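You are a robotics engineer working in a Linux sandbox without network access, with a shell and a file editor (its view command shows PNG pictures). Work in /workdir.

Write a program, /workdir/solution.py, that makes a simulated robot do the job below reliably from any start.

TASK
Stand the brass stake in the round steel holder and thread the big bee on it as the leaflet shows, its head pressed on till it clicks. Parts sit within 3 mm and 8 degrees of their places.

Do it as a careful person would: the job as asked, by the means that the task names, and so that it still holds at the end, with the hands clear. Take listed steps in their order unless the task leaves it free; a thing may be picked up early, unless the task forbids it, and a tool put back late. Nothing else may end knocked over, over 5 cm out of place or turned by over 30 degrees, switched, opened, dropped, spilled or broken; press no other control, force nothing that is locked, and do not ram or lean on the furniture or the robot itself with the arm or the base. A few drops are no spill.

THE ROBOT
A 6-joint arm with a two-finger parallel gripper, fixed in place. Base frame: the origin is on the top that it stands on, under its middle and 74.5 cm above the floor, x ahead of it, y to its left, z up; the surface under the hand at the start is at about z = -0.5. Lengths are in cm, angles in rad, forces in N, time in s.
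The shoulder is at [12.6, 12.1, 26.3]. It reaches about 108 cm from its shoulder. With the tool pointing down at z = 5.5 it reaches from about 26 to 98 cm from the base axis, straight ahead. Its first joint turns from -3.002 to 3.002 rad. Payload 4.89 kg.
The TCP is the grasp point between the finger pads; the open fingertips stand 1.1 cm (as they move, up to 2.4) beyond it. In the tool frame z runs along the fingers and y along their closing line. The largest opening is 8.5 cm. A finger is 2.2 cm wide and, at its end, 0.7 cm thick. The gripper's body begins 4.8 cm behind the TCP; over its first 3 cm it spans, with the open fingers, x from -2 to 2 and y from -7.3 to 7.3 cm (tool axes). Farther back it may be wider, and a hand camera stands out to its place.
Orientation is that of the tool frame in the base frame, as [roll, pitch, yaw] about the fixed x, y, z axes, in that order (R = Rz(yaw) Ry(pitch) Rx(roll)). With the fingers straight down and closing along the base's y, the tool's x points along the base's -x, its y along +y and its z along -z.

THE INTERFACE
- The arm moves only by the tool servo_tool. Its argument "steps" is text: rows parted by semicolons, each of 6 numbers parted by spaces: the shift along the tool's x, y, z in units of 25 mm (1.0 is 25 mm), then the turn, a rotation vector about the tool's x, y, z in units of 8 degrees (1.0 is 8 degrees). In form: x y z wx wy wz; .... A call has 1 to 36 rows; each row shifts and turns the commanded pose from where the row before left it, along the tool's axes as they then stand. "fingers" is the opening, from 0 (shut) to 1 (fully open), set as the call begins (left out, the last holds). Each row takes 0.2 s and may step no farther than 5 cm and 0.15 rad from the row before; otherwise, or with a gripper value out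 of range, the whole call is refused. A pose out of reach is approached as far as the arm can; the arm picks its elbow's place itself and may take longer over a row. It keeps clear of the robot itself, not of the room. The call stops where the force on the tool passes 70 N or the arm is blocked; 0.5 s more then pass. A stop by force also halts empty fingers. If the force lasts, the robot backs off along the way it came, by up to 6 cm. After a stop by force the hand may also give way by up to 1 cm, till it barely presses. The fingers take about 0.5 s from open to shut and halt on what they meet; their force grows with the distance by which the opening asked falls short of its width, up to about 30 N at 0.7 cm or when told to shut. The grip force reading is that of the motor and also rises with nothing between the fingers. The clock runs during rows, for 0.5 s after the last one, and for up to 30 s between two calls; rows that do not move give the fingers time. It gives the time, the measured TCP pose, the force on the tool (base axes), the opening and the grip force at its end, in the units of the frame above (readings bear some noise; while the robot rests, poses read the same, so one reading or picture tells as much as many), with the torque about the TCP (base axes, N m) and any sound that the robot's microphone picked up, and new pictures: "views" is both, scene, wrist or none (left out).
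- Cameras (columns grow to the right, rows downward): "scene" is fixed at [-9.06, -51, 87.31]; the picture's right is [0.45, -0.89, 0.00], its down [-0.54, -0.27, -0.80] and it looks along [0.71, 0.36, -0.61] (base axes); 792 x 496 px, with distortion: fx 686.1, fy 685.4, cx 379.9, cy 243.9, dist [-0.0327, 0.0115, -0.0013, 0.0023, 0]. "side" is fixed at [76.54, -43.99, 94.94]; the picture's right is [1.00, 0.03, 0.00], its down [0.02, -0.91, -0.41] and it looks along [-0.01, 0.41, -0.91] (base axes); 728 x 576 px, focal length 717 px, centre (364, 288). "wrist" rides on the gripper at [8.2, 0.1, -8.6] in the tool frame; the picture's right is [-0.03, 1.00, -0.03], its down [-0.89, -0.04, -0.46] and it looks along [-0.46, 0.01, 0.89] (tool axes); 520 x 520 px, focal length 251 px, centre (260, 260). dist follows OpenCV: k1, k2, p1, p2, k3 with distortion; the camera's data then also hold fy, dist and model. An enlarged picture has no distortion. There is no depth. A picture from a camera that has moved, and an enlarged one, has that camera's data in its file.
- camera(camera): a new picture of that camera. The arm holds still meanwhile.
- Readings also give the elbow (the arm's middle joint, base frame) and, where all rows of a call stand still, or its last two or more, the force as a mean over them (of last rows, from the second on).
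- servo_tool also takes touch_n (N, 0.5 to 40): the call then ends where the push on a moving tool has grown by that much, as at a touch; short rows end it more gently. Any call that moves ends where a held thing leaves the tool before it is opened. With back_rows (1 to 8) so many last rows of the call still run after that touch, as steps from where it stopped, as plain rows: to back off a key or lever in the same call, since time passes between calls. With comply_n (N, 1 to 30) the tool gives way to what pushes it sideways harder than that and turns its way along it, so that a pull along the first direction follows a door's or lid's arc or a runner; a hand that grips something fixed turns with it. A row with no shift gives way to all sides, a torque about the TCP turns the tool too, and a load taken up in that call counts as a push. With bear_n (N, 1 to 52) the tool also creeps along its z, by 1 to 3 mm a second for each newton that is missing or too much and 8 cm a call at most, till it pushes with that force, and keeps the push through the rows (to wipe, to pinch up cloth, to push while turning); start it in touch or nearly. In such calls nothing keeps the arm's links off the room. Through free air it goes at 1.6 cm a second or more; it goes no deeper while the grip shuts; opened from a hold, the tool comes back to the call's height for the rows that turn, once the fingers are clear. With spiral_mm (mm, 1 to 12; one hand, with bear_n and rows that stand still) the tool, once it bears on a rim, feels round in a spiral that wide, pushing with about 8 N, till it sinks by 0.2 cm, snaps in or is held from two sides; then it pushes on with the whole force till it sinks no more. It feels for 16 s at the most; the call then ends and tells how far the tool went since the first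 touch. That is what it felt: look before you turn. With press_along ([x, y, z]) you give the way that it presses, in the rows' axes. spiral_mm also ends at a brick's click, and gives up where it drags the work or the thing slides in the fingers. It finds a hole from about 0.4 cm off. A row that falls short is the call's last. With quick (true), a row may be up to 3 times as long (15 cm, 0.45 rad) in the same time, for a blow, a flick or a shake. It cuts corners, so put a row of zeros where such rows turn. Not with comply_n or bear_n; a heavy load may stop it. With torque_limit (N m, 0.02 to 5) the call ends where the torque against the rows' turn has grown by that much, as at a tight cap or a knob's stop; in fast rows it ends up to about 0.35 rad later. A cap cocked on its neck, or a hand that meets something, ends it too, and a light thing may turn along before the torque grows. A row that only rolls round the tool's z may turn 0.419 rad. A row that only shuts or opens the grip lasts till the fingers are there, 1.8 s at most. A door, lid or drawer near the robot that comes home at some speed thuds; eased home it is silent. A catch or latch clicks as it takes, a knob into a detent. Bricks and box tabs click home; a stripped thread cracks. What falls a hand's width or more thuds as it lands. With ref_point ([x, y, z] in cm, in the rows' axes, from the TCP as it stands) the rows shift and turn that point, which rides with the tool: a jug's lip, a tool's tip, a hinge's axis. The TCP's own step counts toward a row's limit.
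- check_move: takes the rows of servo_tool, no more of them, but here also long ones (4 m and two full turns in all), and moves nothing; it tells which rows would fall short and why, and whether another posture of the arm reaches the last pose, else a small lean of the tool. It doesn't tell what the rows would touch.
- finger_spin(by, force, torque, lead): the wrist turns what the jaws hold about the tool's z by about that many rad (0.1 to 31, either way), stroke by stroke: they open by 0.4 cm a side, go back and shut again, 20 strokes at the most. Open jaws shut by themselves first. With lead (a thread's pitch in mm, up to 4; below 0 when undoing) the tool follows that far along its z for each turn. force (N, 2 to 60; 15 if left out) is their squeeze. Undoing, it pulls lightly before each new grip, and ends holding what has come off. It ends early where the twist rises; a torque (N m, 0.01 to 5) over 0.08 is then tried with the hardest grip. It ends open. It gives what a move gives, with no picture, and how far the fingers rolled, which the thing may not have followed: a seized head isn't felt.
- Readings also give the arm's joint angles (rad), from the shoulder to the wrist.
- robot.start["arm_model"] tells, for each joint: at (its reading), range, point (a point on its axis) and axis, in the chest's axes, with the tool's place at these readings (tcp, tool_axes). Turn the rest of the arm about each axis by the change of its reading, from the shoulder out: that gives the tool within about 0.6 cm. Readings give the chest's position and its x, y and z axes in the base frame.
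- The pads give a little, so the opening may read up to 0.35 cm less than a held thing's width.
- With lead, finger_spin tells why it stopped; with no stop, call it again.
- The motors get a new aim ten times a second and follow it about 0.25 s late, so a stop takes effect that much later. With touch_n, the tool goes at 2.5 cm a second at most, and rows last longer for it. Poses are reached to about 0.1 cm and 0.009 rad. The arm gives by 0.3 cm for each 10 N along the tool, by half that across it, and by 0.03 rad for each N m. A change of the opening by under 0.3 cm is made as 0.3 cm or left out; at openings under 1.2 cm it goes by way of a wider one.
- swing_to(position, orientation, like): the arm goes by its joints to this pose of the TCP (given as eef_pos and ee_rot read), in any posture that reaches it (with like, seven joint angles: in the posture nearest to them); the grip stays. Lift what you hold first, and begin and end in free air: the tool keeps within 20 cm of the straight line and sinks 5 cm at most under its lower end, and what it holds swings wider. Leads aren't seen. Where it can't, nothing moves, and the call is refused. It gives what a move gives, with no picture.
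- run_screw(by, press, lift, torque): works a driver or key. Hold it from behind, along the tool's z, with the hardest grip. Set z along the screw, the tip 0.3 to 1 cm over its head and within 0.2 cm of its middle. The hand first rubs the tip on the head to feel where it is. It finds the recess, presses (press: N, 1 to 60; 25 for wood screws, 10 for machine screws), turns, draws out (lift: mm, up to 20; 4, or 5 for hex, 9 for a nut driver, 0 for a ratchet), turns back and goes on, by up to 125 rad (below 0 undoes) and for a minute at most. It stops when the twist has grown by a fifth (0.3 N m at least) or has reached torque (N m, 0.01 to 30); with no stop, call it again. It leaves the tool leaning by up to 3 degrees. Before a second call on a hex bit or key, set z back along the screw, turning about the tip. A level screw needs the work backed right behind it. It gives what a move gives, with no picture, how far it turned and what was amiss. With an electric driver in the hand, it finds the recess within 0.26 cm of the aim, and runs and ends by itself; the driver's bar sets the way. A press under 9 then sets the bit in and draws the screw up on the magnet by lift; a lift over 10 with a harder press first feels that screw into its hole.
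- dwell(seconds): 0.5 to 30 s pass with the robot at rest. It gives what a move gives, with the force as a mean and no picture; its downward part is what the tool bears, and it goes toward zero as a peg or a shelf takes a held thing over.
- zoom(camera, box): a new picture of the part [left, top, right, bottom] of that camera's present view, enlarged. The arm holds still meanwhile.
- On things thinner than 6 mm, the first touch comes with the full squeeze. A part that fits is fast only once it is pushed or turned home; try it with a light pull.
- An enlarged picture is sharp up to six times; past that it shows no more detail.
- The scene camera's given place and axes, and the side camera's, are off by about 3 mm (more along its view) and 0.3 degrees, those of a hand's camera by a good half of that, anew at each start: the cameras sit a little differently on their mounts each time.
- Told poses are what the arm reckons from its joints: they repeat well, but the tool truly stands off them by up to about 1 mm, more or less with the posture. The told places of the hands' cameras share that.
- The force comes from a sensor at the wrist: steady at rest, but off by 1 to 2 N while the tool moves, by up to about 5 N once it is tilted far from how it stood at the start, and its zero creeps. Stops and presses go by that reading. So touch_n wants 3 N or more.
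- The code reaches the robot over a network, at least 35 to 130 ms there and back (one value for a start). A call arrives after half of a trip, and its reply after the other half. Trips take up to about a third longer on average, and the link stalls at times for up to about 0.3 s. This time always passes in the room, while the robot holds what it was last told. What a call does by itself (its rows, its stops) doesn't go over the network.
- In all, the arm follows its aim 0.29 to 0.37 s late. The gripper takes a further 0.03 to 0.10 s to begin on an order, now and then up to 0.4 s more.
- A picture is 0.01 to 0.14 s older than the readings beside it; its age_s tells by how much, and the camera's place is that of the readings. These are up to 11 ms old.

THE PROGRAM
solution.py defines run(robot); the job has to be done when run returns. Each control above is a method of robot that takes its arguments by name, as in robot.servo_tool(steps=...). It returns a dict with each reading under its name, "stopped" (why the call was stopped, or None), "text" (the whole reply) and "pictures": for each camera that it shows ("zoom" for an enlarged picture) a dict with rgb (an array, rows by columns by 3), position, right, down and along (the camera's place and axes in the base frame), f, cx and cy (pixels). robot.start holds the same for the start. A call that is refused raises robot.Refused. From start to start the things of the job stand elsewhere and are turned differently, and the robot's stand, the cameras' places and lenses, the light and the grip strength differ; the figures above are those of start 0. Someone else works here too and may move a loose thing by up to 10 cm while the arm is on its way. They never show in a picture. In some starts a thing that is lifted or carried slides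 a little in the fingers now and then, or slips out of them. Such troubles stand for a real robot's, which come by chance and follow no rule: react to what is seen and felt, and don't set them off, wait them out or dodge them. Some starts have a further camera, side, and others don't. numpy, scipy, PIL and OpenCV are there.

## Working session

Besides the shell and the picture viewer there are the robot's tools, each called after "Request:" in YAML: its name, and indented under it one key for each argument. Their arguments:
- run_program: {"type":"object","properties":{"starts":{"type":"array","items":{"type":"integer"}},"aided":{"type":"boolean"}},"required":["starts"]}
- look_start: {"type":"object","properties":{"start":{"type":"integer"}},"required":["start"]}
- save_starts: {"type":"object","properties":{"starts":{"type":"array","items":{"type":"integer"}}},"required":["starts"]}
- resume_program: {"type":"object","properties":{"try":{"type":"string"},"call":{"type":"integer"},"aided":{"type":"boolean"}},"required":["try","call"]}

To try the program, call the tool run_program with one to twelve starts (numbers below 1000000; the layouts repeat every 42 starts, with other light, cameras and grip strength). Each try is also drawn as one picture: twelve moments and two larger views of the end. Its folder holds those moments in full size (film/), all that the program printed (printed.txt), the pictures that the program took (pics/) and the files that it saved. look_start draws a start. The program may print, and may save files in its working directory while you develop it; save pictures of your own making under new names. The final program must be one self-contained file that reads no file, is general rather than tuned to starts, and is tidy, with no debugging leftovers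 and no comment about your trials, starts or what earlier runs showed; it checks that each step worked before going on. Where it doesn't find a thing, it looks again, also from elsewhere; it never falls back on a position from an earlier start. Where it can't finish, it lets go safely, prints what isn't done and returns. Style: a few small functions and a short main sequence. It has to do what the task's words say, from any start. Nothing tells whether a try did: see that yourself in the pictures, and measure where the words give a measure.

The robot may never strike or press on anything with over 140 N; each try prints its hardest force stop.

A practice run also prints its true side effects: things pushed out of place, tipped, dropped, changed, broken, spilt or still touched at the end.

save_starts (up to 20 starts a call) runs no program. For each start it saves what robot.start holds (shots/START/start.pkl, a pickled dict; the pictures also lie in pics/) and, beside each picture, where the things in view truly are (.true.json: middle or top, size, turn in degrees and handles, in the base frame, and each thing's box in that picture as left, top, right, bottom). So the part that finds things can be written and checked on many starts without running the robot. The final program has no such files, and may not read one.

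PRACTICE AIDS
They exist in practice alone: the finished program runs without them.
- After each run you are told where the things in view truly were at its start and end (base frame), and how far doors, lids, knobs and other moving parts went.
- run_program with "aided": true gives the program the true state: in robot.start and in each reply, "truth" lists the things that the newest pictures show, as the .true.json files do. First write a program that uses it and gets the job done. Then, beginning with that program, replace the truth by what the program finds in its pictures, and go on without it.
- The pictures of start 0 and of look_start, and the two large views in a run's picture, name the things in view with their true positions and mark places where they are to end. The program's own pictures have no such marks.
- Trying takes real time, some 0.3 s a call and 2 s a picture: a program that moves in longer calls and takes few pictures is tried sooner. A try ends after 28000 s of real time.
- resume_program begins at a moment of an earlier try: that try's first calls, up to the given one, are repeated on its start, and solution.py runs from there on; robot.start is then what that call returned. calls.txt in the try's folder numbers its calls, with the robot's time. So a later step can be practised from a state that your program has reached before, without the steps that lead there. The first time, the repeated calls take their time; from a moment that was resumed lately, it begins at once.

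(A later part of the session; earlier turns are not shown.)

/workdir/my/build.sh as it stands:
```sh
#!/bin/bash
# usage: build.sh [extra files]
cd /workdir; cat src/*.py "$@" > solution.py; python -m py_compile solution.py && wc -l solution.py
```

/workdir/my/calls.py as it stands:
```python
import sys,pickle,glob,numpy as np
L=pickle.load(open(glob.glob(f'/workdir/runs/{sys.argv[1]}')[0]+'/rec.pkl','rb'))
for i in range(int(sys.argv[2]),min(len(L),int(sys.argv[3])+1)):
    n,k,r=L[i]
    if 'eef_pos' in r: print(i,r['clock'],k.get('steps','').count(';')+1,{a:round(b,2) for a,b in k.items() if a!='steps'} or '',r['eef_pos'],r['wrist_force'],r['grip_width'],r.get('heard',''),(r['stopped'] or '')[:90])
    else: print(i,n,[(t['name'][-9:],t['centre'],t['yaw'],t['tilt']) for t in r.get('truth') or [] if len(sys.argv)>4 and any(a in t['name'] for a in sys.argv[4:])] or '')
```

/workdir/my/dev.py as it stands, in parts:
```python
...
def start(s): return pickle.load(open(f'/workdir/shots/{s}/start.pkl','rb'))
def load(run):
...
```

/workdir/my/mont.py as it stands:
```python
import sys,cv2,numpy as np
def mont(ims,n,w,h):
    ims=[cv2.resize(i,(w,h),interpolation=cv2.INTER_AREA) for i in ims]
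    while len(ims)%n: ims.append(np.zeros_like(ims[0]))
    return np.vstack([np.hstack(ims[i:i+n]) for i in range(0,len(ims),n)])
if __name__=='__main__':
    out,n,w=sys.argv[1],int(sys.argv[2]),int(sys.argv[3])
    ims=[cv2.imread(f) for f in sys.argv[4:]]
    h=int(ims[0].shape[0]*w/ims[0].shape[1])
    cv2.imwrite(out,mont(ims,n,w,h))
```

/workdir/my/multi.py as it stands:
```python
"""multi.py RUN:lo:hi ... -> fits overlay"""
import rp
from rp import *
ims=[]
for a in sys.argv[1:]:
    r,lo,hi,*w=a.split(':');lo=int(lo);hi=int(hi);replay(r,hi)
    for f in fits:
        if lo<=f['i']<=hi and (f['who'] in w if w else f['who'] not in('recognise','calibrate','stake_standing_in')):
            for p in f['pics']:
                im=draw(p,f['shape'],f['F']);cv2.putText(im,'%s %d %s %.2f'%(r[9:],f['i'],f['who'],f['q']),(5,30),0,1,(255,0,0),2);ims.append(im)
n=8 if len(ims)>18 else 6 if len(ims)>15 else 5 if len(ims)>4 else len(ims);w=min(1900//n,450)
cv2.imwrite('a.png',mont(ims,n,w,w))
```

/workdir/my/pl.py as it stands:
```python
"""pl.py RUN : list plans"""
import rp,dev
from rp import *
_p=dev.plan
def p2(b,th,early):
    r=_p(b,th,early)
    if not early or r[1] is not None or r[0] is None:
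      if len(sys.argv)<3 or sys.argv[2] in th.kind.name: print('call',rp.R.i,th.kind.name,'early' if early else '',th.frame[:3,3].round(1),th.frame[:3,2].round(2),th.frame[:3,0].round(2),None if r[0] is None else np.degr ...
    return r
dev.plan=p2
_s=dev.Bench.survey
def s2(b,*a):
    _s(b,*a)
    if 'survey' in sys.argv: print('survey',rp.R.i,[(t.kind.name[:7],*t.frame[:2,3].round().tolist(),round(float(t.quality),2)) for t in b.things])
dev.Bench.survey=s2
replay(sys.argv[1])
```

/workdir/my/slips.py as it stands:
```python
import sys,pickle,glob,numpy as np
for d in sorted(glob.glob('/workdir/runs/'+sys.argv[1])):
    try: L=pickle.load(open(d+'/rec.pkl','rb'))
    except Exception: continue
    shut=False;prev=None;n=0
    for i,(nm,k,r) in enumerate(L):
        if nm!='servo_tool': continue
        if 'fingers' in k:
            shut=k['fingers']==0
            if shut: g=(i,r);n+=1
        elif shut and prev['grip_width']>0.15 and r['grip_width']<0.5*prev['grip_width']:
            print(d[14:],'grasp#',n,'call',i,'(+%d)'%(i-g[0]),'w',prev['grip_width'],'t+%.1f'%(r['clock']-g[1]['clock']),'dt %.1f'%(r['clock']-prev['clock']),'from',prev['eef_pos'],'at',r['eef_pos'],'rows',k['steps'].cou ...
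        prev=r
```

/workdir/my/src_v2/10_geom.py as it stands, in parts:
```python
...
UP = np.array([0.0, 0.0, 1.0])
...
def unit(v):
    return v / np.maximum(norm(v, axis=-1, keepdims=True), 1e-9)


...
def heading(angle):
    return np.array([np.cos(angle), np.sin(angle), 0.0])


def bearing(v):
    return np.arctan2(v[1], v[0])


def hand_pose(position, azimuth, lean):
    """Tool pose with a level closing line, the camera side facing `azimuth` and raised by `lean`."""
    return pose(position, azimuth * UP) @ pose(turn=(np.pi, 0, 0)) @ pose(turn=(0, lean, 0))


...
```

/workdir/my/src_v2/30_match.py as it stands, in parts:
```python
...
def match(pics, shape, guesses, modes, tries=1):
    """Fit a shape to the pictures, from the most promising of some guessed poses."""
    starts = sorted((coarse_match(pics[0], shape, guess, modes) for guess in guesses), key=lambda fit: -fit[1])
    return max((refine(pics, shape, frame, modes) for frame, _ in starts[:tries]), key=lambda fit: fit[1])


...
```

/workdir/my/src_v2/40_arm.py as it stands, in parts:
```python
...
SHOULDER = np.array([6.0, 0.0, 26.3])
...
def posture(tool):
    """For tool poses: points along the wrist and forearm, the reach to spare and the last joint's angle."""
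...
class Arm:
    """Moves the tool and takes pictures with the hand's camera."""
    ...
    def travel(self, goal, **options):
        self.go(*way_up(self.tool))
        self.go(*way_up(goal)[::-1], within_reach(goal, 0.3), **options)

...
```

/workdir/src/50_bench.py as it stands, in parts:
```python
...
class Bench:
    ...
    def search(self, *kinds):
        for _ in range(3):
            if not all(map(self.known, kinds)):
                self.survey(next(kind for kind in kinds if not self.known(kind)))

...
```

```bash
cd /workdir/my; python pl.py 023_start34 head survey | head -4;  python pl.py 023_start31 yellow survey | sed -n 3,9p; python multi.py 023_start34:50:54:locate_head,look_again 023_start31:144:148 023_start31:215:220 >/dev/null
```

```text
survey 28 [('yellow ', 30.0, -50.0, 0.95), ('thumb n', 10.0, -58.0, 0.81), ('thumb n', 17.0, -57.0, 0.8), ('stake r', 23.0, -75.0, 0.91), ('stake', 23.0, -75.0, 0.81), ('yellow ', 24.0, -62.0, 0.98), ('barrel ', 28.0, -69.0, 0.95), ('wings', 8.0, -63.0, 0.82), ('tail be', 15.0, -71.0, 0.7), ('head', 17.0, -78.0, 0.64), ('holder', 14.0, -90.0, 0.94), ('black f', 34.0, -75.0, 0.71)]
call 48 head early [ 16.6 -77.8   0.9] [ 0.02 -1.   -0.  ] [1.   0.02 0.02] [180.  20.] [ 31.5 -61.5   0.9]
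Setback: the fingers missed the head.
survey 82 [('yellow ', 30.0, -50.0, 0.95), ('thumb n', 10.0, -58.0, 0.83), ('thumb n', 17.0, -57.0, 0.85), ('stake r', 23.0, -75.0, 0.9), ('stake', 23.0, -75.0, 0.82), ('yellow ', 24.0, -62.0, 0.97), ('barrel ', 28.0, -69.0, 0.96), ('wings', 8.0, -63.0, 0.83), ('tail be', 15.0, -71.0, 0.71), ('head', 17.0, -78.0, 0.63), ('holder', 14.0, -90.0, 0.95), ('black f', 34.0, -75.0, 0.72)]
survey 86 [('yellow ', -1.0, -51.0, 0.91), ('yellow ', 3.0, -60.0, 0.9), ('barrel ', 22.0, -59.0, 0.94), ('black f', 17.0, -53.0, 0.83), ('barrel ', 4.0, -47.0, 0.59), ('barrel ', 12.0, -47.0, 0.64), ('holder', 18.0, -65.0, 0.97), ('stake r', 6.0, -68.0, 0.96), ('stake', 6.0, -68.0, 0.71), ('tail be', 25.0, -71.0, 0.42), ('head', -2.0, -73.0, 0.91), ('wings', 19.0, -84.0, 0.83)]
call 142 yellow flat bead  [ -0.5 -51.   -0.3] [0. 0. 1.] [1. 0. 0.] [70.  0.] None
Setback: the fingers missed the yellow flat bead.
survey 172 [('yellow ', 3.0, -60.0, 0.93), ('yellow ', -0.0, -51.0, 0.9), ('barrel ', 23.0, -59.0, 0.91), ('black f', 17.0, -53.0, 0.65), ('thumb n', 4.0, -47.0, 0.68), ('thumb n', 12.0, -48.0, 0.94), ('holder', 18.0, -65.0, 0.85), ('stake r', 6.0, -68.0, 0.99), ('head', -0.0, -77.0, 0.64), ('wings', 19.0, -84.0, 0.77)]
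call 172 yellow flat bead  [  3.1 -60.   -0.3] [0. 0. 1.] [1. 0. 0.] [70.  0.] None
call 214 yellow flat bead  [ -0.4 -51.1  -0.3] [0. 0. 1.] [1. 0. 0.] [70. 10.] None
Setback: the fingers missed the yellow flat bead.
```

View /workdir/my/a.png

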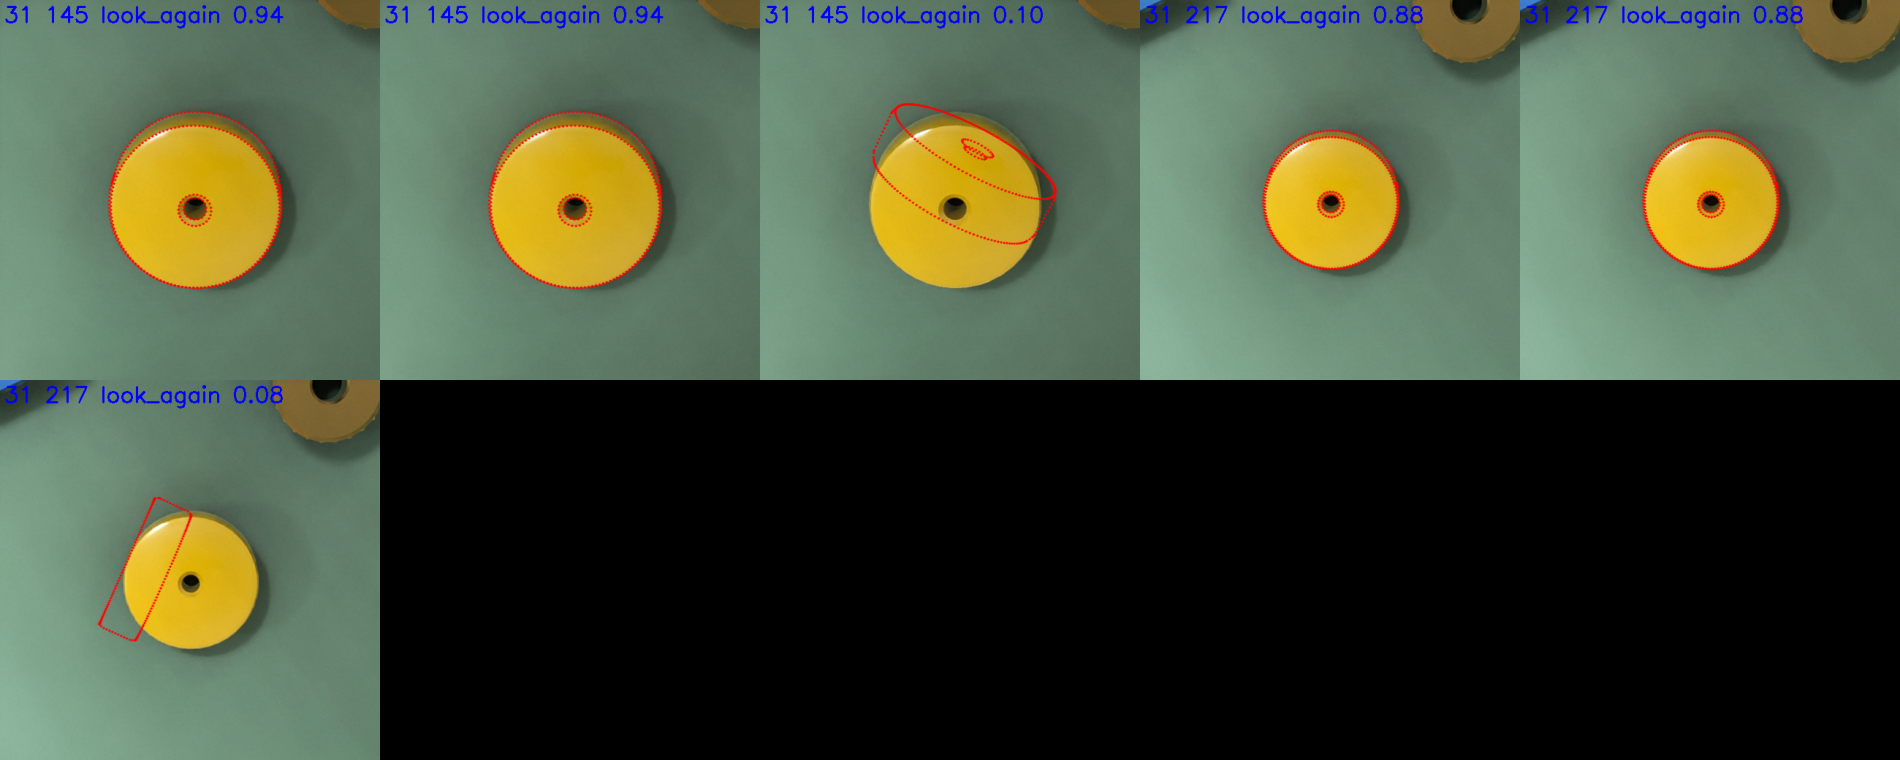

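```bash
cd /workdir/my; python calls.py 023_start31 143 149; python calls.py 023_start34 49 55; python - <<'E'
import pickle
for s,cs in ((31,(147,)),(34,(53,))):
    L=pickle.load(open(f'/workdir/runs/023_start{s}/rec.pkl','rb'))
    for c in cs: print(L[c][1],L[c][2]['text'])
E
```

```text
143 221.3 5  [12.87, -67.62, 31.05] [-0.2, -0.8, -0.5] 4.73  
144 224.2 14 {'fingers': 0.6} [-0.48, -50.93, 15.14] [0.1, 0.0, 0.2] 5.13  
145 zoom 
146 226.3 4  [-0.47, -50.93, 15.16] [0.4, -0.3, 0.6] 5.13  
147 227.2 5 {'touch_n': 5} [-0.47, -50.93, 15.16] [0.5, -0.3, 0.3] 5.13  
148 228.9 2 {'fingers': 0.0} [-0.48, -50.93, 15.16] [0.6, -0.4, 0.5] 0.0  
149 230.4 2 {'fingers': 0.6} [-0.48, -50.93, 15.15] [0.4, -0.3, 0.4] 5.17  
49 162.7 5  [-27.62, -72.38, 43.44] [0.3, -0.1, 0.0] 2.04  
50 164.2 20 {'fingers': 0.46} [-27.61, -72.38, 43.42] [0.7, -0.5, 0.1] 3.93  
51 zoom 
52 165.4 16  [-27.6, -72.38, 43.43] [0.4, -0.3, 0.0] 3.93  
53 166.3 17 {'touch_n': 5} [-27.61, -72.38, 43.43] [0.5, -0.6, 0.2] 3.93  
54 168.0 2 {'fingers': 0.0} [-27.61, -72.38, 43.42] [0.6, -0.6, 0.0] 0.0  
55 169.5 2 {'fingers': 0.46} [-27.61, -72.38, 43.42] [1.0, -0.4, 0.1] 3.88  
{'steps': '-0.00703 0.00523 1.36134 0.00106 0.00000 -0.01205;-0.00704 0.00542 1.36134 0.00106 0.00000 -0.01205;-0.00705 0.00561 1.36134 0.00106 0.00000 -0.01205;-0.00706 0.00580 1.36134 0.00106 0.00001 -0.01205;0.00000 0.00000 0.00000 -0.00000 -0.00000 0.00000', 'touch_n': 5} clock: 227.2
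eef_pos: [-0.47, -50.93, 15.16]
ee_rot: [3.141, 0.0, 1.215]
wrist_force: [0.5, -0.3, 0.3]
moment: [0.03, 0.07, 0.0]
grip_width: 5.13
grasp_force: 0.2
joint angles: [-1.962, 0.283, 0.0, 2.075, 2.358, 1.571, -0.035]
elbow: [2.1, -11.21, 67.12]
out of reach, approached as far as the arm can: row 1 (row 1: the arm would meet the robot's body; short by 3.4 cm and 0.0 rad)
joints allow a turn about the tool's z of: [2.967, -2.967]
chest position: [-0.0, -0.01, 26.3]
chest axes: [[1.0, 0.0, 0.0], [0.0, 1.0, 0.0], [0.0, 0.0, 1.0]]
{'steps': '-1.09592 -0.14509 1.02498 -0.15613 0.01071 0.69412;-1.10742 -0.06055 1.02109 -0.15436 0.02577 0.69412;-1.11281 0.02515 1.01671 -0.15114 0.04059 0.69412;-1.11193 0.11162 1.01184 -0.14650 0.05502 0.69412;-1.10465 0.19846 1.00650 -0.14049 0.06894 0.69412;-1.09086 0.28524 1.00067 -0.13316 0.08221 0.69412;-1.07047 0.37150 0.99436 -0.12458 0.09471 0.69412;-1.04342 0.45676 0.98759 -0.11483 0.10632 0.69412;-1.00967 0.54055 0.98034 -0.10400 0.11693 0.69412;-0.96923 0.62233 0.97262 -0.09220 0.12645 0.69412;-0.92213 0.70158 0.96444 -0.07953 0.13478 0.69412;-0.86847 0.77775 0.95579 -0.06611 0.14184 0.69412;-0.80837 0.85028 0.94670 -0.05208 0.14757 0.69412;-0.74200 0.91862 0.93715 -0.03755 0.15192 0.69412;-0.66961 0.98219 0.92715 -0.02267 0.15484 0.69412;-0.59146 1.04043 0.91671 -0.00758 0.15631 0.69412;0.00000 -0.00000 0.00000 0.00000 -0.00000 0.00000', 'touch_n': 5} clock: 166.3
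eef_pos: [-27.61, -72.38, 43.43]
ee_rot: [3.142, 0.0, 3.138]
wrist_force: [0.5, -0.6, 0.2]
moment: [0.1, 0.11, 0.02]
grip_width: 3.93
grasp_force: 0.1
joint angles: [-2.175, 0.841, 0.0, 0.393, 1.232, 1.571, -2.171]
elbow: [-11.39, -26.5, 54.59]
out of reach, approached as far as the arm can: row 1 (row 1: the arm would meet the robot's body; short by 3.8 cm and 0.105 rad)
joints allow a turn about the tool's z of: [5.061, -0.873]
chest position: [0.0, -0.0, 26.3]
chest axes: [[1.0, 0.0, 0.0], [0.0, 1.0, 0.0], [0.0, 0.0, 1.0]]
```

```bash
cd /workdir/my; cat > sh.py <<'E'
import sys,pickle,glob,re
for d in sorted(glob.glob('/workdir/runs/'+sys.argv[1])):
    try: L=pickle.load(open(d+'/rec.pkl','rb'))
    except Exception: continue
    n=0
    for i,(nm,k,r) in enumerate(L):
        if nm!='servo_tool': continue
        x=[l for l in r['text'].split('\n') if not re.match(r'(clock|eef_pos|ee_rot|wrist_force|moment|grip_w|grasp_f|joint|elbow|chest|stop|heard|mean|the force|force)',l) and l.strip()]
        if x and n<int(sys.argv[2]): n+=1;print(d[14:],i,r['clock'],r['eef_pos'],r['joint angles'],[l[-170:] for l in x])
E
python sh.py '02*' 6; python calls.py 023_start34 0 47 | grep -v zoom | cut -c1-70; python - <<'E'
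import pickle
for s in (31,34,29):
    L=pickle.load(open(f'/workdir/runs/023_start{s}/rec.pkl','rb'));print(s,{c:p['position'] for c,p in L[0][2]['pictures'].items()},L[0][2]['joint angles'])
E
```

```text
020_start5 83 143.9 [74.52, -11.28, 5.38] [-0.449, 1.559, 0.0, 0.035, 0.559, 1.314, 0.15] ['out of reach, approached as far as the arm can: row 1 (row 1: joint 3 at its end (1 is at the shoulder); short by 1.8 cm and 0.035 rad)']
020_start5 84 144.9 [74.54, -11.29, 4.93] [-0.449, 1.559, 0.0, 0.047, 0.571, 1.314, 0.15] ['out of reach, approached as far as the arm can: row 1 (row 1: joint 3 at its end (1 is at the shoulder); short by 1.7 cm and 0.017 rad)']
020_start50001 3 1.3 [-21.65, -74.5, 23.98] [-2.094, 0.784, 0.0, 1.0, 1.785, 1.573, -2.094] ["out of reach, approached as far as the arm can: row 2 (row 2: the arm would meet the robot's body; short by 1.9 cm and 0.0 rad)"]
020_start50001 4 2.1 [-21.65, -74.5, 23.97] [-2.094, 0.784, 0.0, 1.0, 1.785, 1.573, -2.094] ["out of reach, approached as far as the arm can: row 1 (row 1: the arm would meet the robot's body; short by 3.9 cm and 0.105 rad)"]
020_start50001 12 6.5 [-21.65, -74.5, 23.98] [-2.094, 0.784, 0.0, 1.0, 1.785, 1.573, -2.094] ["out of reach, approached as far as the arm can: row 1 (row 1: the arm would meet the robot's body; short by 1.1 cm and 0.0 rad)"]
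020_start50001 13 7.3 [-21.65, -74.5, 23.98] [-2.094, 0.784, 0.0, 1.0, 1.785, 1.573, -2.094] ["out of reach, approached as far as the arm can: row 1 (row 1: the arm would meet the robot's body; short by 3.8 cm and 0.122 rad)"]
020_start50001 18 8.8 [-21.65, -74.5, 23.98] [-2.094, 0.784, 0.0, 1.0, 1.785, 1.573, -2.094] ["out of reach, approached as far as the arm can: row 1 (row 1: the arm would meet the robot's body; short by 1.1 cm and 0.0 rad)"]
020_start50001 147 228.2 [24.77, -97.35, 20.02] [-1.543, 1.363, 0.0, 0.094, 1.789, 1.457, 2.843] ['out of reach, approached as far as the arm can: row 2 (row 2: joint 3 at its end (1 is at the shoulder); short by 0.6 cm and 0.017 rad)']
021_start20 45 76.3 [79.01, -10.52, 30.96] [-0.017, 0.738, 0.0, 1.314, 2.032, 2.786, -1.546] ["out of reach, approached as far as the arm can: row 13 (row 13: the arm would meet the robot's body; short by 0.6 cm and 0.122 rad)"]
021_start20 48 79.8 [79.64, -4.19, 35.04] [0.086, 0.801, 0.0, 1.054, 1.161, 2.96, -0.66] ['out of reach, approached as far as the arm can: row 3 (row 3: joint 5 at its end (1 is at the shoulder); short by 1.8 cm and 0.122 rad)']
021_start20 49 80.8 [79.58, -4.31, 34.54] [0.084, 0.833, 0.0, 1.0, 1.016, 2.96, -0.609] ['out of reach, approached as far as the arm can: row 1 (row 1: joint 5 at its end (1 is at the shoulder); short by 0.6 cm and 0.07 rad)']
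021_start20 54 87.5 [79.17, -5.79, 34.26] [0.059, 0.726, 0.0, 1.299, 1.897, 2.916, -1.114] ["out of reach, approached as far as the arm can: row 2 (row 2: the arm would meet the robot's body; short by 0.5 cm and 0.07 rad)"]
023_start31 51 82.2 [-2.33, -73.49, 30.98] [-1.991, 0.632, 0.0, 1.093, 1.58, 1.189, 1.082] ["out of reach, approached as far as the arm can: row 4 (row 4: the arm would meet the robot's body; short by 0.1 cm and 0.087 rad)"]
023_start31 54 85.3 [-2.33, -73.49, 30.98] [-1.993, 0.635, 0.0, 1.086, 1.567, 1.183, 1.059] ["out of reach, approached as far as the arm can: row 1 (row 1: the arm would meet the robot's body; short by 0.1 cm and 0.122 rad)"]
023_start31 56 86.4 [-2.31, -73.51, 30.76] [-1.993, 0.635, 0.0, 1.091, 1.576, 1.187, 1.038] ["out of reach, approached as far as the arm can: row 1 (row 1: the arm would meet the robot's body; short by 0.9 cm and 0.105 rad)"]
023_start31 57 87.3 [-2.34, -73.52, 30.75] [-1.995, 0.634, 0.0, 1.098, 1.583, 1.18, 1.026] ["out of reach, approached as far as the arm can: row 1 (row 1: the arm would meet the robot's body; short by 1.2 cm and 0.122 rad)"]
023_start31 62 94.9 [-2.34, -73.52, 30.73] [-1.995, 0.634, 0.0, 1.098, 1.583, 1.18, 1.026] ["out of reach, approached as far as the arm can: row 1 (row 1: the arm would meet the robot's body; short by 2.4 cm and 0.14 rad)"]
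023_start31 74 104.3 [-2.34, -73.52, 30.73] [-1.995, 0.634, 0.0, 1.098, 1.583, 1.18, 1.026] ["out of reach, approached as far as the arm can: row 1 (row 1: the arm would meet the robot's body; short by 1.0 cm and 0.14 rad)"]
023_start34 3 1.7 [-27.76, -72.37, 43.48] [-2.176, 0.843, 0.0, 0.386, 1.23, 1.571, -2.176] ["out of reach, approached as far as the arm can: row 4 (row 4: the arm would meet the robot's body; short by 0.9 cm and 0.0 rad)"]
023_start34 4 2.6 [-27.76, -72.37, 43.47] [-2.176, 0.843, 0.0, 0.386, 1.23, 1.571, -2.176] ["out of reach, approached as far as the arm can: row 1 (row 1: the arm would meet the robot's body; short by 3.9 cm and 0.105 rad)"]
023_start34 12 7.0 [-27.76, -72.37, 43.47] [-2.176, 0.843, 0.0, 0.386, 1.23, 1.571, -2.176] ["out of reach, approached as far as the arm can: row 4 (row 4: the arm would meet the robot's body; short by 0.9 cm and 0.0 rad)"]
023_start34 13 7.9 [-27.76, -72.37, 43.47] [-2.176, 0.843, 0.0, 0.386, 1.23, 1.571, -2.176] ["out of reach, approached as far as the arm can: row 1 (row 1: the arm would meet the robot's body; short by 3.9 cm and 0.122 rad)"]
023_start34 21 13.6 [-27.76, -72.37, 43.47] [-2.176, 0.843, 0.0, 0.386, 1.23, 1.571, -2.176] ["out of reach, approached as far as the arm can: row 4 (row 4: the arm would meet the robot's body; short by 0.9 cm and 0.0 rad)"]
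023_start34 22 14.5 [-27.62, -72.39, 43.46] [-2.175, 0.841, 0.0, 0.391, 1.232, 1.571, -2.175] ["out of reach, approached as far as the arm can: row 1 (row 1: the arm would meet the robot's body; short by 3.7 cm and 0.105 rad)"]
0 0.0 1  [-27.75, -72.45, 43.51] [0.0, 0.0, 0.0] 8.52  
1 camera 
2 camera 
3 1.7 5  [-27.76, -72.37, 43.48] [0.5, -0.2, 0.0] 8.52  
4 2.6 18 {'fingers': 1.0} [-27.76, -72.37, 43.47] [0.5, 0.2, -0.1] 8.5
5 3.7 2 {'fingers': 1.0} [-27.76, -72.37, 43.47] [-0.2, 0.0, 0.4] 8.52
12 7.0 5  [-27.76, -72.37, 43.47] [0.2, -0.1, 0.1] 8.52  
13 7.9 17 {'fingers': 1.0} [-27.76, -72.37, 43.47] [0.4, -0.1, 0.0] 8.
21 13.6 5  [-27.76, -72.37, 43.47] [0.3, 0.0, -0.3] 8.52  
22 14.5 17 {'fingers': 1.0} [-27.62, -72.39, 43.46] [0.3, -0.1, 0.2] 8
26 17.6 5  [-27.62, -72.39, 43.46] [0.1, -0.2, -0.1] 8.52  
27 18.6 20 {'fingers': 1.0} [-27.62, -72.39, 43.46] [0.4, -0.1, 0.3] 8
29 20.8 5  [-27.62, -72.39, 43.46] [0.2, -0.3, 0.5] 8.52  
30 22.3 27 {'fingers': 0.24} [-27.62, -72.38, 43.44] [0.1, -0.5, 0.2] 
31 30.2 36 {'touch_n': 4} [-27.62, -72.38, 43.44] [0.1, -0.5, 0.2] 2.0
32 38.1 36 {'touch_n': 4} [-27.62, -72.38, 43.44] [0.2, -0.1, 0.1] 2.0
33 46.0 36 {'touch_n': 4} [-27.62, -72.38, 43.44] [0.4, -0.2, 0.3] 2.0
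34 53.9 36 {'touch_n': 4} [-27.62, -72.38, 43.44] [0.4, 0.0, 0.2] 2.04
35 61.8 36 {'touch_n': 4} [-27.62, -72.38, 43.44] [0.4, -0.1, 0.2] 2.0
36 69.8 36 {'touch_n': 4} [-27.62, -72.38, 43.44] [0.2, -0.5, 0.1] 2.0
37 77.6 36 {'touch_n': 4} [-27.62, -72.38, 43.44] [0.2, -0.4, 0.2] 2.0
38 85.5 36 {'touch_n': 4} [-27.62, -72.38, 43.44] [0.4, -0.3, 0.0] 2.0
39 93.4 36 {'touch_n': 4} [-27.62, -72.38, 43.44] [0.1, -0.4, 0.0] 2.0
40 101.3 36 {'touch_n': 4} [-27.62, -72.38, 43.44] [0.3, -0.2, 0.2] 2.
41 109.2 36 {'touch_n': 4} [-27.62, -72.39, 43.44] [0.3, -0.3, 0.2] 2.
42 117.1 36 {'touch_n': 4} [-27.62, -72.39, 43.44] [0.8, -0.4, 0.0] 2.
43 125.0 36 {'touch_n': 4} [-27.62, -72.39, 43.44] [0.4, -0.2, 0.1] 2.
44 132.9 36 {'touch_n': 4} [-27.62, -72.39, 43.44] [0.3, -0.5, -0.1] 2
45 140.8 36 {'touch_n': 4} [-27.62, -72.39, 43.44] [0.3, -0.2, -0.2] 2
46 148.8 36 {'touch_n': 4} [-27.62, -72.38, 43.44] [0.6, -0.3, 0.2] 2.
47 156.7 36 {'touch_n': 4} [-27.62, -72.38, 43.44] [0.4, -0.2, 0.2] 2.
31 {'scene': array([ 25.37, -26.49,  77.99]), 'wrist': array([-12.15, -58.33,  42.93]), 'side': array([ -6.97, -75.76,  90.4 ])} [-1.974, 0.236, 0.0, 1.557, 1.792, 1.571, -1.972]
34 {'scene': array([ 24.35,  18.21, 100.56]), 'wrist': array([-35.52, -72.16,  52.17]), 'side': array([ -1.57, -99.53, 106.65])} [-2.175, 0.85, 0.0, 0.375, 1.225, 1.571, -2.175]
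29 {'scene': array([-20.68, -12.61,  82.78]), 'wrist': array([ 34.43, -22.65,  33.56]), 'side': array([  9.31, -69.96, 110.06])} [-0.885, -0.099, 0.0, 2.176, 2.079, 1.571, -0.885]
```

View /workdir/runs/023_start34/film.png

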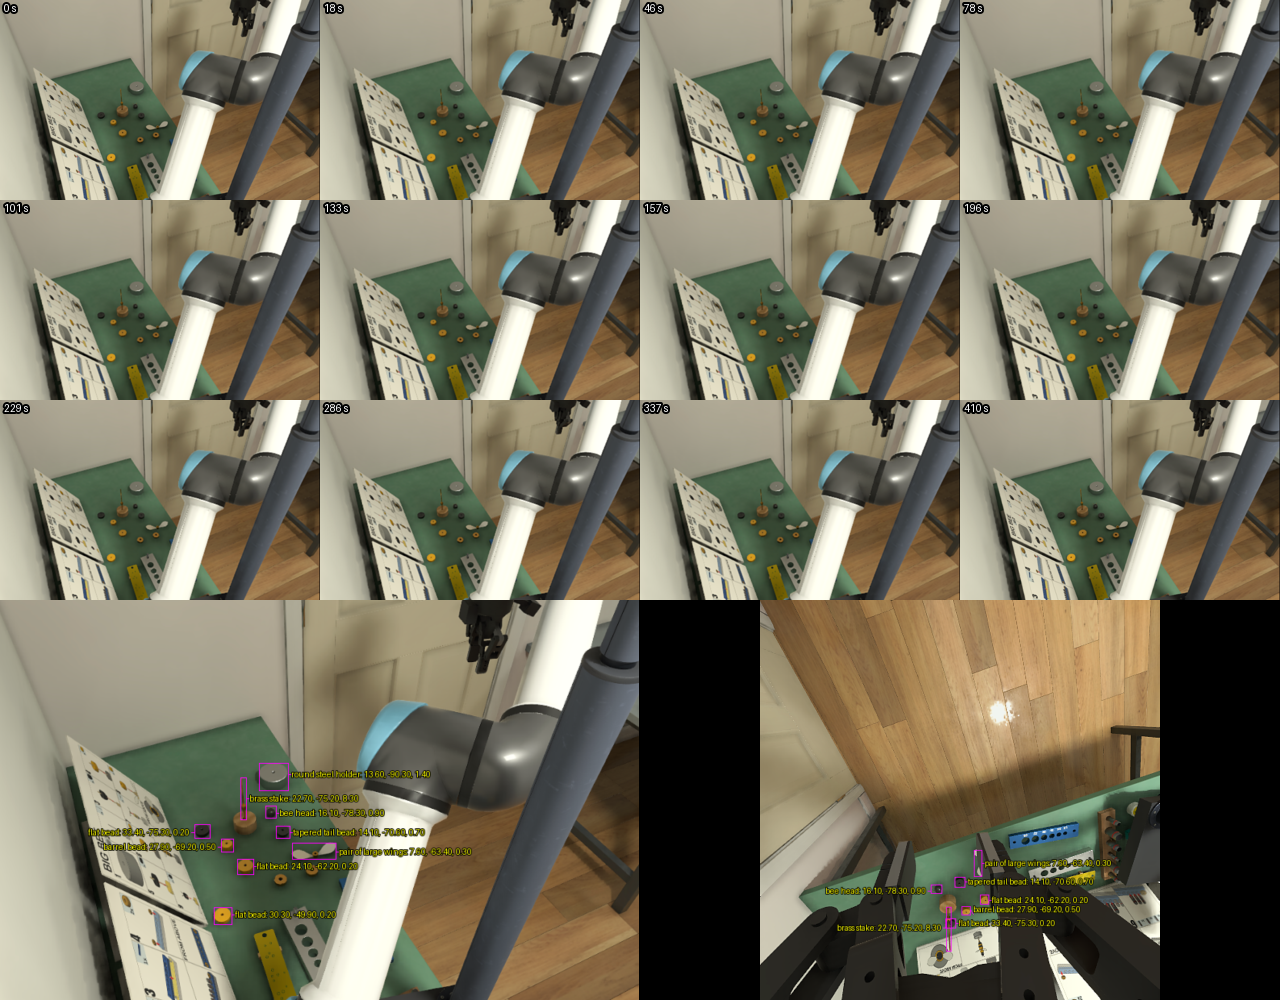

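```bash
cd /workdir/my; cat > x3.py <<'E'


def run(robot):
    import pickle
    arm=Arm(robot); out=[]
    def chk(*goals):
        poses=[arm.tool]+list(goals)
        steps=[inv(a)@b for a,b in zip(poses,poses[1:])]
        rows=[np.r_[s[:3,3]/2.5,Rotation.from_matrix(s[:3,:3]).as_rotvec(degrees=True)/8] for s in steps]
        return robot.check_move(steps=";".join(" ".join(f"{v:.5f}" for v in row) for row in rows))
    az=np.pi/2
    arm.travel(hand_pose((15,-65,31),az,0))
    for r in (45,55,65,75,85):
        for z in (5,18,31,44):
            goals=[hand_pose(SHOULDER*[1,1,0]+r*heading(a)+z*UP,az,0) for a in np.arange(-1.3,-2.5,-0.04)]
            rep=chk(*goals); out.append((r,z,rep))
    print({k:v for k,v in out[5][2].items()})
    print(robot.start['arm_model'])
    pickle.dump(out,open('chk.pkl','wb'))
E
./build.sh my/x3.py
```

```text
1201 solution.py
```

Request:
run_program:
  starts: [31]
  aided: true

```text
start 31: the program ran to its end; ended at 7 s after 23 calls; force stops 0; side effects: none; picture: runs/024_start31/film.png
truly, at the start (base frame, cm): round steel holder middle [18.5, -64.9, 0.8], turned -70.0 degrees; brass stake middle [6.2, -68.2, 7.7], turned -76.0 degrees; tapered tail bead middle [24.9, -70.9, 0.1], turned -70.0 degrees; flat bead middle [-0.4, -51.0, -0.3], turned 88.0 degrees; flat bead middle [17.4, -52.9, -0.3], turned -80.0 degrees; flat bead middle [3.2, -60.0, -0.3], turned 24.0 degrees; pair of large wings middle [18.3, -84.4, -0.2], turned 110.0 degrees; barrel bead middle [22.7, -59.0, -0.1], turned 35.0 degrees; bee head middle [14.0, -71.9, 0.3], turned -17.0 degrees; wooden stake rest middle [6.0, -68.5, 0.6], turned -110.0 degrees; thumb nut middle [4.5, -47.3, -0.2], turned 5.0 degrees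; thumb nut middle [11.7, -47.7, -0.2], turned 20.0 degrees; guide plate middle [-4.8, -34.2, -0.2], turned -85.0 degrees; cutter die middle [7.7, -33.4, 1.6], turned -75.0 degrees
truly, at the end (base frame, cm): round steel holder middle [18.5, -64.9, 0.8], turned -70.0 degrees; brass stake middle [6.2, -68.2, 7.7], turned -76.0 degrees; tapered tail bead middle [24.9, -70.9, 0.1], turned -70.0 degrees; flat bead middle [-0.4, -51.0, -0.3], turned 88.0 degrees; flat bead middle [17.4, -52.9, -0.3], turned -80.0 degrees; flat bead middle [3.2, -60.0, -0.3], turned 24.0 degrees; pair of large wings middle [18.3, -84.4, -0.2], turned 110.0 degrees; barrel bead middle [22.7, -59.0, -0.1], turned 35.0 degrees; bee head middle [14.0, -71.9, 0.3], turned -17.0 degrees; wooden stake rest middle [6.0, -68.5, 0.6], turned -110.0 degrees; bee leaflet middle [39.8, -72.6, 12.4], turned -88.0 degrees; thumb nut middle [11.7, -47.7, -0.2], turned 20.0 degrees; thumb nut middle [4.5, -47.3, -0.2], turned 5.0 degrees; cutter die middle [7.7, -33.4, 1.6], turned -75.0 degrees; can strip middle [18.5, -32.3, 0.4], turned -68.0 degrees
 2, 'foot_top_z': [-0.3, 15.8]}, {'name': 'tapered tail bead', 'centre': [24.9, -70.9, 0.1], 'size': [3.2, 3.2, 2.0], 'yaw': -70.0, 'tilt': 0, 'foot_top_z': [-0.9, 1.1]}, {'name': 'flat bead', 'centre': [-0.4, -51.0, -0.3], 'size': [3.6, 3.6, 1.1], 'yaw': 88.0, 'tilt': 0, 'foot_top_z': [-0.9, 0.2]}, {'name': 'flat bead', 'centre': [17.4, -52.9, -0.3], 'size': [3.6, 3.6, 1.1], 'yaw': -80.0, 'tilt': 0, 'foot_top_z': [-0.9, 0.2]}, {'name': 'flat bead', 'centre': [3.2, -60.0, -0.3], 'size': [3.6, 3.6, 1.1], 'yaw': 24.0, 'tilt': 0, 'foot_top_z': [-0.9, 0.2]}, {'name': 'pair of large wings', 'centre': [18.3, -84.4, -0.2], 'size': [10.9, 3.0, 1.3], 'yaw': 110.0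, 'tilt': 0, 'foot_top_z': [-0.9, 0.4]}, {'name': 'barrel bead', 'centre': [22.7, -59.0, -0.1], 'size': [2.9, 2.9, 1.6], 'yaw': 35.0, 'tilt': 0, 'foot_top_z': [-0.9, 0.7]}, {'name': 'bee head', 'centre': [14.0, -71.9, 0.3], 'size': [2.4, 2.4, 3.4], 'yaw': -17.0, 'tilt': 90, 'foot_top_z': [-0.9, 1.5]}, {'name': 'wooden stake rest', 'centre': [6.0, -68.5, 0.6], 'size': [5.6, 5.6, 3.0], 'yaw': -110.0, 'tilt': 0, 'foot_top_z': [-0.9, 2.1]}, {'name': 'bee leaflet', 'centre': [39.8, -72.6, 12.4], 'size': [42.0, 19.3, 26.5], 'yaw': -88.0, 'tilt': 0, 'foot_top_z': [-0.9, 25.7]}, {'name': 'thumb nut', 'centre': [11.7, -47.7, -0.2], 'size': [2.8, 2.8, 1.4], 'yaw': 20.0, 'tilt': 0, 'foot_top_z': [-0.9, 0.5]}, {'name': 'thumb nut', 'centre': [4.5, -47.3, -0.2], 'size': [2.8, 2.8, 1.4], 'yaw': 5.0, 'tilt': 0, 'foot_top_z': [-0.9, 0.5]}, {'name': 'cutter die', 'centre': [7.7, -33.4, 1.6], 'size': [21.6, 5.6, 5.0], 'yaw': -75.0, 'tilt': 0, 'foot_top_z': [-0.9, 4.1]}, {'name': 'can strip', 'centre': [18.5, -32.3, 0.4], 'size': [20.6, 4.2, 0.1], 'yaw': -68.0, 'tilt': 0, 'foot_top_z': [0.3, 0.4]}], 'pictures': {}}
{'at': [-1.97327, 0.2351, 0.0, 1.55701, 1.79176, 1.57062, -1.97257], 'range': [[-2.96706, 2.96706], [-1.65806, 1.95477], [0.0, 0.0], [0.03491, 2.86234], [-1.15192, 4.76475], [-2.96706, 2.96706], [-3.05433, 3.05433]], 'point': [[6.0, 0.0, 0.0], [18.7, -5.41, 0.0], [18.7, -5.41, 0.0], [2.77, -9.38, 41.33], [-12.21, -44.57, 32.73], [-0.53, -49.54, 32.73], [-4.44, -58.74, 22.72]], 'axis': [[0.0, 0.0, 1.0], [0.9201, -0.3917, 0.0], [0.0, 0.0, 0.0], [0.9201, -0.3917, 0.0], [-0.9201, 0.3917, 0.0], [0.3917, 0.9201, 0.0004], [0.0004, 0.0003, -1.0]], 'slides': [False, False, False, False, False, False, False], 'tcp': [-4.44, -58.74, 8.52], 'tool_axes': [[-1.0, 0.0006, -0.0004], [0.0006, 1.0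, 0.0003], [0.0004, 0.0003, -1.0]]}
```

```bash
cd /workdir/my; python - <<'E'
import pickle,re
O=pickle.load(open('/workdir/runs/024_start31/chk.pkl','rb'))
print([k for k in O[5][2]]);print(O[5][2]['text'][:900])
for r,z,rep in O: print(r,z,rep['text'][:150].replace('\n',' | '))
E
```

```text
['stopped', 'text', 'would fall short', 'truth', 'pictures']
would fall short: row 11, 12, 13, 14, 15, 16, 17, 18, 19, 20, 21, 22, 23, 24, 25, 26, 27, 28, 29, 30 (row 11: the arm would meet the robot's body; short by 1.1 cm and 0.0 rad; no clear posture reaches the last pose from here; it does with the tool turned by [-0.192, 0.192, 0.0] rad about the base axes)
45 5 would fall short: row 9, 10, 11, 12, 13, 14, 15, 16, 17, 18, 19, 20, 21, 22, 23, 24, 25, 26, 27, 28, 29, 30 (row 9: the arm would meet the robot's bod
45 18 would fall short: row 12, 13, 14, 15, 16, 17, 18, 19, 20, 21, 22, 23, 24, 25, 26, 27, 28, 29, 30 (row 12: the arm would meet the robot's body; short b
45 31 would fall short: row 11, 12, 13, 14, 15, 16, 17, 18, 19, 20, 21, 22, 23, 24, 25, 26, 27, 28, 29, 30 (row 11: the arm would meet the robot's body; sho
45 44 would fall short: row 10, 11, 12, 13, 14, 15, 16, 17, 18, 19, 20, 21, 22, 23, 24, 25, 26, 27, 28, 29, 30 (row 10: the arm would meet the robot's body;
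55 5 would fall short: row 12, 13, 14, 15, 16, 17, 18, 19, 20, 21, 22, 23, 24, 25, 26, 27, 28, 29, 30 (row 12: the arm would meet the robot's body; short b
55 18 would fall short: row 11, 12, 13, 14, 15, 16, 17, 18, 19, 20, 21, 22, 23, 24, 25, 26, 27, 28, 29, 30 (row 11: the arm would meet the robot's body; sho
55 31 would fall short: row 13, 14, 15, 16, 17, 18, 19, 20, 21, 22, 23, 24, 25, 26, 27, 28, 29, 30 (row 13: the arm would meet the robot's body; short by 1.
55 44 would fall short: row 13, 14, 15, 16, 17, 18, 19, 20, 21, 22, 23, 24, 25, 26, 27, 28, 29, 30 (row 13: the arm would meet the robot's body; short by 1.
65 5 would fall short: row 15, 16, 17, 18, 19, 20, 21, 22, 23, 24, 25, 26, 27, 28, 29, 30 (row 15: the arm would meet the robot's body; short by 1.4 cm and
65 18 would fall short: row 13, 14, 15, 16, 17, 18, 19, 20, 21, 22, 23, 24, 25, 26, 27, 28, 29, 30 (row 13: the arm would meet the robot's body; short by 2.
65 31 would fall short: row 12, 13, 14, 15, 16, 17, 18, 19, 20, 21, 22, 23, 24, 25, 26, 27, 28, 29, 30 (row 12: the arm would meet the robot's body; short b
65 44 would fall short: row 12, 13, 14, 15, 16, 17, 18, 19, 20, 21, 22, 23, 24, 25, 26, 27, 28, 29, 30 (row 12: the arm would meet the robot's body; short b
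75 5 would fall short: row 30 (row 30: the arm would meet the robot's body; short by 1.9 cm and 0.0 rad; no clear posture reaches the last pose from here; 
75 18 would fall short: row 16, 17, 18, 19, 20, 21, 22, 23, 24, 25, 26, 27, 28, 29, 30 (row 16: the arm would meet the robot's body; short by 2.5 cm and 0.0
75 31 would fall short: row 14, 15, 16, 17, 18, 19, 20, 21, 22, 23, 24, 25, 26, 27, 28, 29, 30 (row 14: the arm would meet the robot's body; short by 0.7 cm
75 44 would fall short: row 14, 15, 16, 17, 18, 19, 20, 21, 22, 23, 24, 25, 26, 27, 28, 29, 30 (row 14: the arm would meet the robot's body; short by 0.4 cm
85 5 every row is in reach
85 18 every row is in reach
85 31 every row is in reach
85 44 would fall short: row 1, 2, 3, 4, 5, 6, 7, 8, 9, 10, 11, 12, 13, 14, 15, 16, 17, 18, 19, 20, 21, 22, 23, 24, 25, 26, 27, 28, 29, 30 (row 1: joint 3 at
```

```bash
cd /workdir/my; cat > ik.py <<'E'
from dev import *
def ik(tool):
    x, z = tool[:3, 0], tool[:3, 2]
    wrist = tool[:3, 3] - 24.2 * z
    out = (wrist - SHOULDER) * [1, 1, 0]
    sine = 13.4 / norm(out)
    left = unit(out) * sine + np.cross(UP, unit(out)) * np.sqrt(abs(1 - sine ** 2))
    P,spare,roll=posture(tool)
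    fore=P[1];d=unit(P[2]-P[1]);elbow=fore+39.2*d
    fw=np.cross(left,UP);e=elbow-SHOULDER
    return bearing(fw),np.arctan2(e@fw,e[2]),elbow
E
python - <<'E'
from ik import *
import re
O=pickle.load(open('/workdir/runs/024_start31/chk.pkl','rb'));R=[]
for r,z,rep in O:
    m=re.search(r'row (\d+)',rep['text'])
    a=-1.3-0.04*((int(m[1]) if m else 31)-1.5)
    j1,j2,e=ik(hand_pose(SHOULDER*[1,1,0]+r*heading(a)+z*UP,np.pi/2,0));R.append((j2,j1,r,z,bool(m),*e))
print(np.array(sorted(R)).round(2))
for s in list(range(48))+[84,85,1000,1001,50000,50001]:
    j=start(s)['joint angles']
    if abs(j[0])>1.6: print(s,j[:2],start(s)['eef_pos'])
E
```

```text
[[ -0.15  -1.94  45.    44.     1.     8.25   5.78  66.46]
 [ -0.12  -1.98  45.    31.     1.     7.87   4.28  66.21]
 [  0.05  -2.02  45.    18.     1.     5.16  -1.72  66.14]
 [  0.1   -2.01  55.    44.     1.     4.25  -3.77  67.12]
 [  0.14  -2.01  55.    31.     1.     3.56  -5.25  66.46]
 [  0.29  -1.93  55.    18.     1.     2.03 -10.7   64.93]
 [  0.36  -1.93  65.    44.     1.     0.93 -13.6   65.19]
 [  0.36  -1.9   45.     5.     1.     1.44 -13.24  63.51]
 [  0.39  -1.93  65.    31.     1.     0.59 -14.51  64.34]
 [  0.51  -1.97  65.    18.     1.    -1.64 -18.22  61.97]
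 [  0.53  -1.97  55.     5.     1.    -1.83 -18.76  60.93]
 [  0.64  -1.98  75.    31.     1.    -3.88 -22.81  59.72]
 [  0.65  -1.98  75.    44.     1.    -4.14 -23.4   59.79]
 [  0.7   -2.05  65.     5.     1.    -6.07 -23.36  57.32]
 [  0.73  -2.06  75.    18.     1.    -6.94 -24.33  57.15]
 [  0.89  -2.62  75.     5.     1.   -21.8  -15.99  52.23]
 [  0.98  -2.64  85.    31.     0.   -24.74 -16.92  49.96]
 [  1.    -2.64  85.    18.     0.   -24.96 -17.05  49.07]
 [  1.06  -1.44  85.    44.     1.    11.26 -39.48  48.87]
 [  1.12  -2.64  85.     5.     0.   -27.12 -18.24  44.42]]
2 [-1.881, 0.312] [0.27, -61.9, 31.59]
21 [-1.991, 0.199] [-4.33, -55.86, 30.29]
25 [-1.899, -0.059] [4.55, -45.86, 30.06]
31 [-1.974, 0.236] [-4.44, -58.75, 34.79]
34 [-2.175, 0.85] [-27.75, -72.45, 43.51]
35 [-2.0, 0.164] [-4.78, -55.86, 35.73]
36 [-1.93, -0.056] [3.46, -44.84, 27.27]
38 [1.953, 0.096] [-25.62, 42.75, 32.58]
50001 [-2.096, 0.792] [-21.67, -74.53, 22.44]
```

```bash
cd /workdir/my; sed -i 's/az=np.pi\/2/az=-np.pi\/2/; s/(15,-65,31)/(0,62,35)/; s/np.arange(-1.3,-2.5,-0.04)/np.arange(1.7,3.1,0.04)/; /print(/d' x3.py; echo "    print([(r,z,rep['text'][18:25]) for r,z,rep in out])" >> x3.py; ./build.sh my/x3.py; python pl.py 023_start15 wings survey | sed -E "s/\('(thumb n|holder|stake r|stake|yellow |barrel |head|tail be|black f)'[^)]*\),? ?//g"; python slips.py '023*' | cut -c1-130
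```

```text
1200 solution.py
survey 35 [('wings', 65.0, 26.0, 0.84), ]
survey 76 [('wings', 65.0, 26.0, 0.83), ]
call 76 wings early [65.4 25.8 -0.1] [0. 0. 1.] [-0.99 -0.16  0.  ] [ 60. -10.] [79.5  4.5 -0.1]
Setback: the fingers missed the wings.
survey 115 []
survey 145 [('wings', 67.0, 26.0, 0.86), ]
survey 187 [('wings', 67.0, 26.0, 0.83)]
call 187 wings early [67.  26.2 -0.1] [0. 0. 1.] [-0.98  0.21  0.  ] [110. -10.] [72.  -1.5 -0.1]
Setback: the wings slipped out of the fingers.
survey 225 []
survey 254 []
survey 292 []
survey 320 []
survey 466 []
survey 500 []
survey 523 []
Not done: the wings is not to be found. Not in place: wings, barrel bead, head.
023_start15 grasp# 2 call 194 (+1) w 1.36 t+0.9 dt 0.9 from [67.06, 25.84, 2.55] at [67.03, 25.78, 4.29] rows 5 stopped in row 3: 
023_start28 grasp# 5 call 122 (+2) w 3.53 t+3.6 dt 1.9 from [87.47, -16.13, 5.88] at [87.51, -15.99, 18.12] rows 15 stopped in row
023_start28 grasp# 9 call 223 (+2) w 2.88 t+4.7 dt 3.0 from [78.49, -2.15, 6.02] at [75.28, -8.24, 22.6] rows 15 stopped in row 13
023_start28 grasp# 11 call 276 (+2) w 2.39 t+5.2 dt 3.5 from [67.51, -19.49, 6.34] at [67.5, -19.46, 13.14] rows 24 stopped in row
023_start30 grasp# 9 call 230 (+2) w 2.84 t+5.3 dt 3.5 from [91.48, 12.01, 5.69] at [75.65, 25.71, 22.21] rows 18 stopped in row 1
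023_start33 grasp# 6 call 143 (+1) w 3.57 t+1.6 dt 1.6 from [56.17, 16.15, 1.72] at [56.15, 16.16, 5.27] rows 5 stopped in row 5: 
```

Request:
run_program:
  starts: [38]
  aided: true

```text
start 38: the program ran to its end; ended at 8 s after 23 calls; force stops 0; side effects: none; picture: runs/025_start38/film.png
truly, at the start (base frame, cm): round steel holder middle [-0.2, 76.6, 1.6], turned -91.0 degrees; brass stake middle [-1.5, 95.5, 8.5], turned 116.0 degrees; tapered tail bead middle [19.8, 74.4, 0.9], turned -77.0 degrees; flat bead middle [11.3, 70.3, 0.5], turned -78.0 degrees; flat bead middle [9.2, 92.7, 0.5], turned -113.0 degrees; flat bead middle [-4.8, 67.0, 0.5], turned -13.0 degrees; pair of large wings middle [8.0, 83.2, 0.6], turned 76.0 degrees; barrel bead middle [-2.6, 83.4, 0.7], turned 45.0 degrees; bee head middle [19.1, 82.1, 1.1], turned 150.0 degrees; cutter leaflet middle [-27.4, 41.8, 13.2], turned 81.0 degrees; round punch middle [-12.7, 30.0, 2.9], turned 81.0 degrees; can strip middle [-9.7, 46.2, 1.2], turned 81.0 degrees; strip rest middle [-9.7, 46.2, 0.5], turned 81.0 degrees; round punch middle [-8.1, 29.3, 2.9], turned 81.0 degrees; round punch middle [-3.6, 28.6, 2.9], turned 81.0 degrees; cutter die middle [-0.4, 45.1, 2.4], turned 89.0 degrees
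truly, at the end (base frame, cm): round steel holder middle [-0.2, 76.6, 1.6], turned -91.0 degrees; brass stake middle [-1.5, 95.5, 8.5], turned 116.0 degrees; tapered tail bead middle [19.8, 74.4, 0.9], turned -77.0 degrees; flat bead middle [11.3, 70.3, 0.5], turned -78.0 degrees; flat bead middle [9.2, 92.7, 0.5], turned -113.0 degrees; flat bead middle [-4.8, 67.0, 0.5], turned -13.0 degrees; pair of large wings middle [8.0, 83.2, 0.6], turned 76.0 degrees; barrel bead middle [-2.6, 83.4, 0.7], turned 45.0 degrees; bee head middle [19.1, 82.1, 1.1], turned 150.0 degrees; thumb nut middle [2.3, 60.3, 0.6], turned -153.0 degrees; thumb nut middle [9.9, 56.6, 0.6], turned -170.0 degrees; cutter die middle [-0.4, 45.1, 2.4], turned 89.0 degrees; can strip middle [-9.7, 46.2, 1.2], turned 81.0 degrees; strip rest middle [-9.7, 46.2, 0.5], turned 81.0 degrees; bee leaflet middle [-18.7, 87.3, 13.2], turned 80.0 degrees; guide plate middle [13.8, 44.1, 0.6], turned 69.0 degrees
[(45, 5, 'row 21,'), (45, 18, 'row 20,'), (45, 31, 'row 11,'), (45, 44, 'row 7, '), (55, 5, 'row 20,'), (55, 18, 'row 20,'), (55, 31, 'row 19,'), (55, 44, 'row 19,'), (65, 5, 'row 19,'), (65, 18, 'row 19,'), (65, 31, 'row 19,'), (65, 44, 'row 19,'), (75, 5, 'row 18,'), (75, 18, 'row 18,'), (75, 31, 'row 18,'), (75, 44, 'row 18,'), (85, 5, 'row 17,'), (85, 18, 'row 17,'), (85, 31, 'row 17,'), (85, 44, 'row 1, ')]
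```

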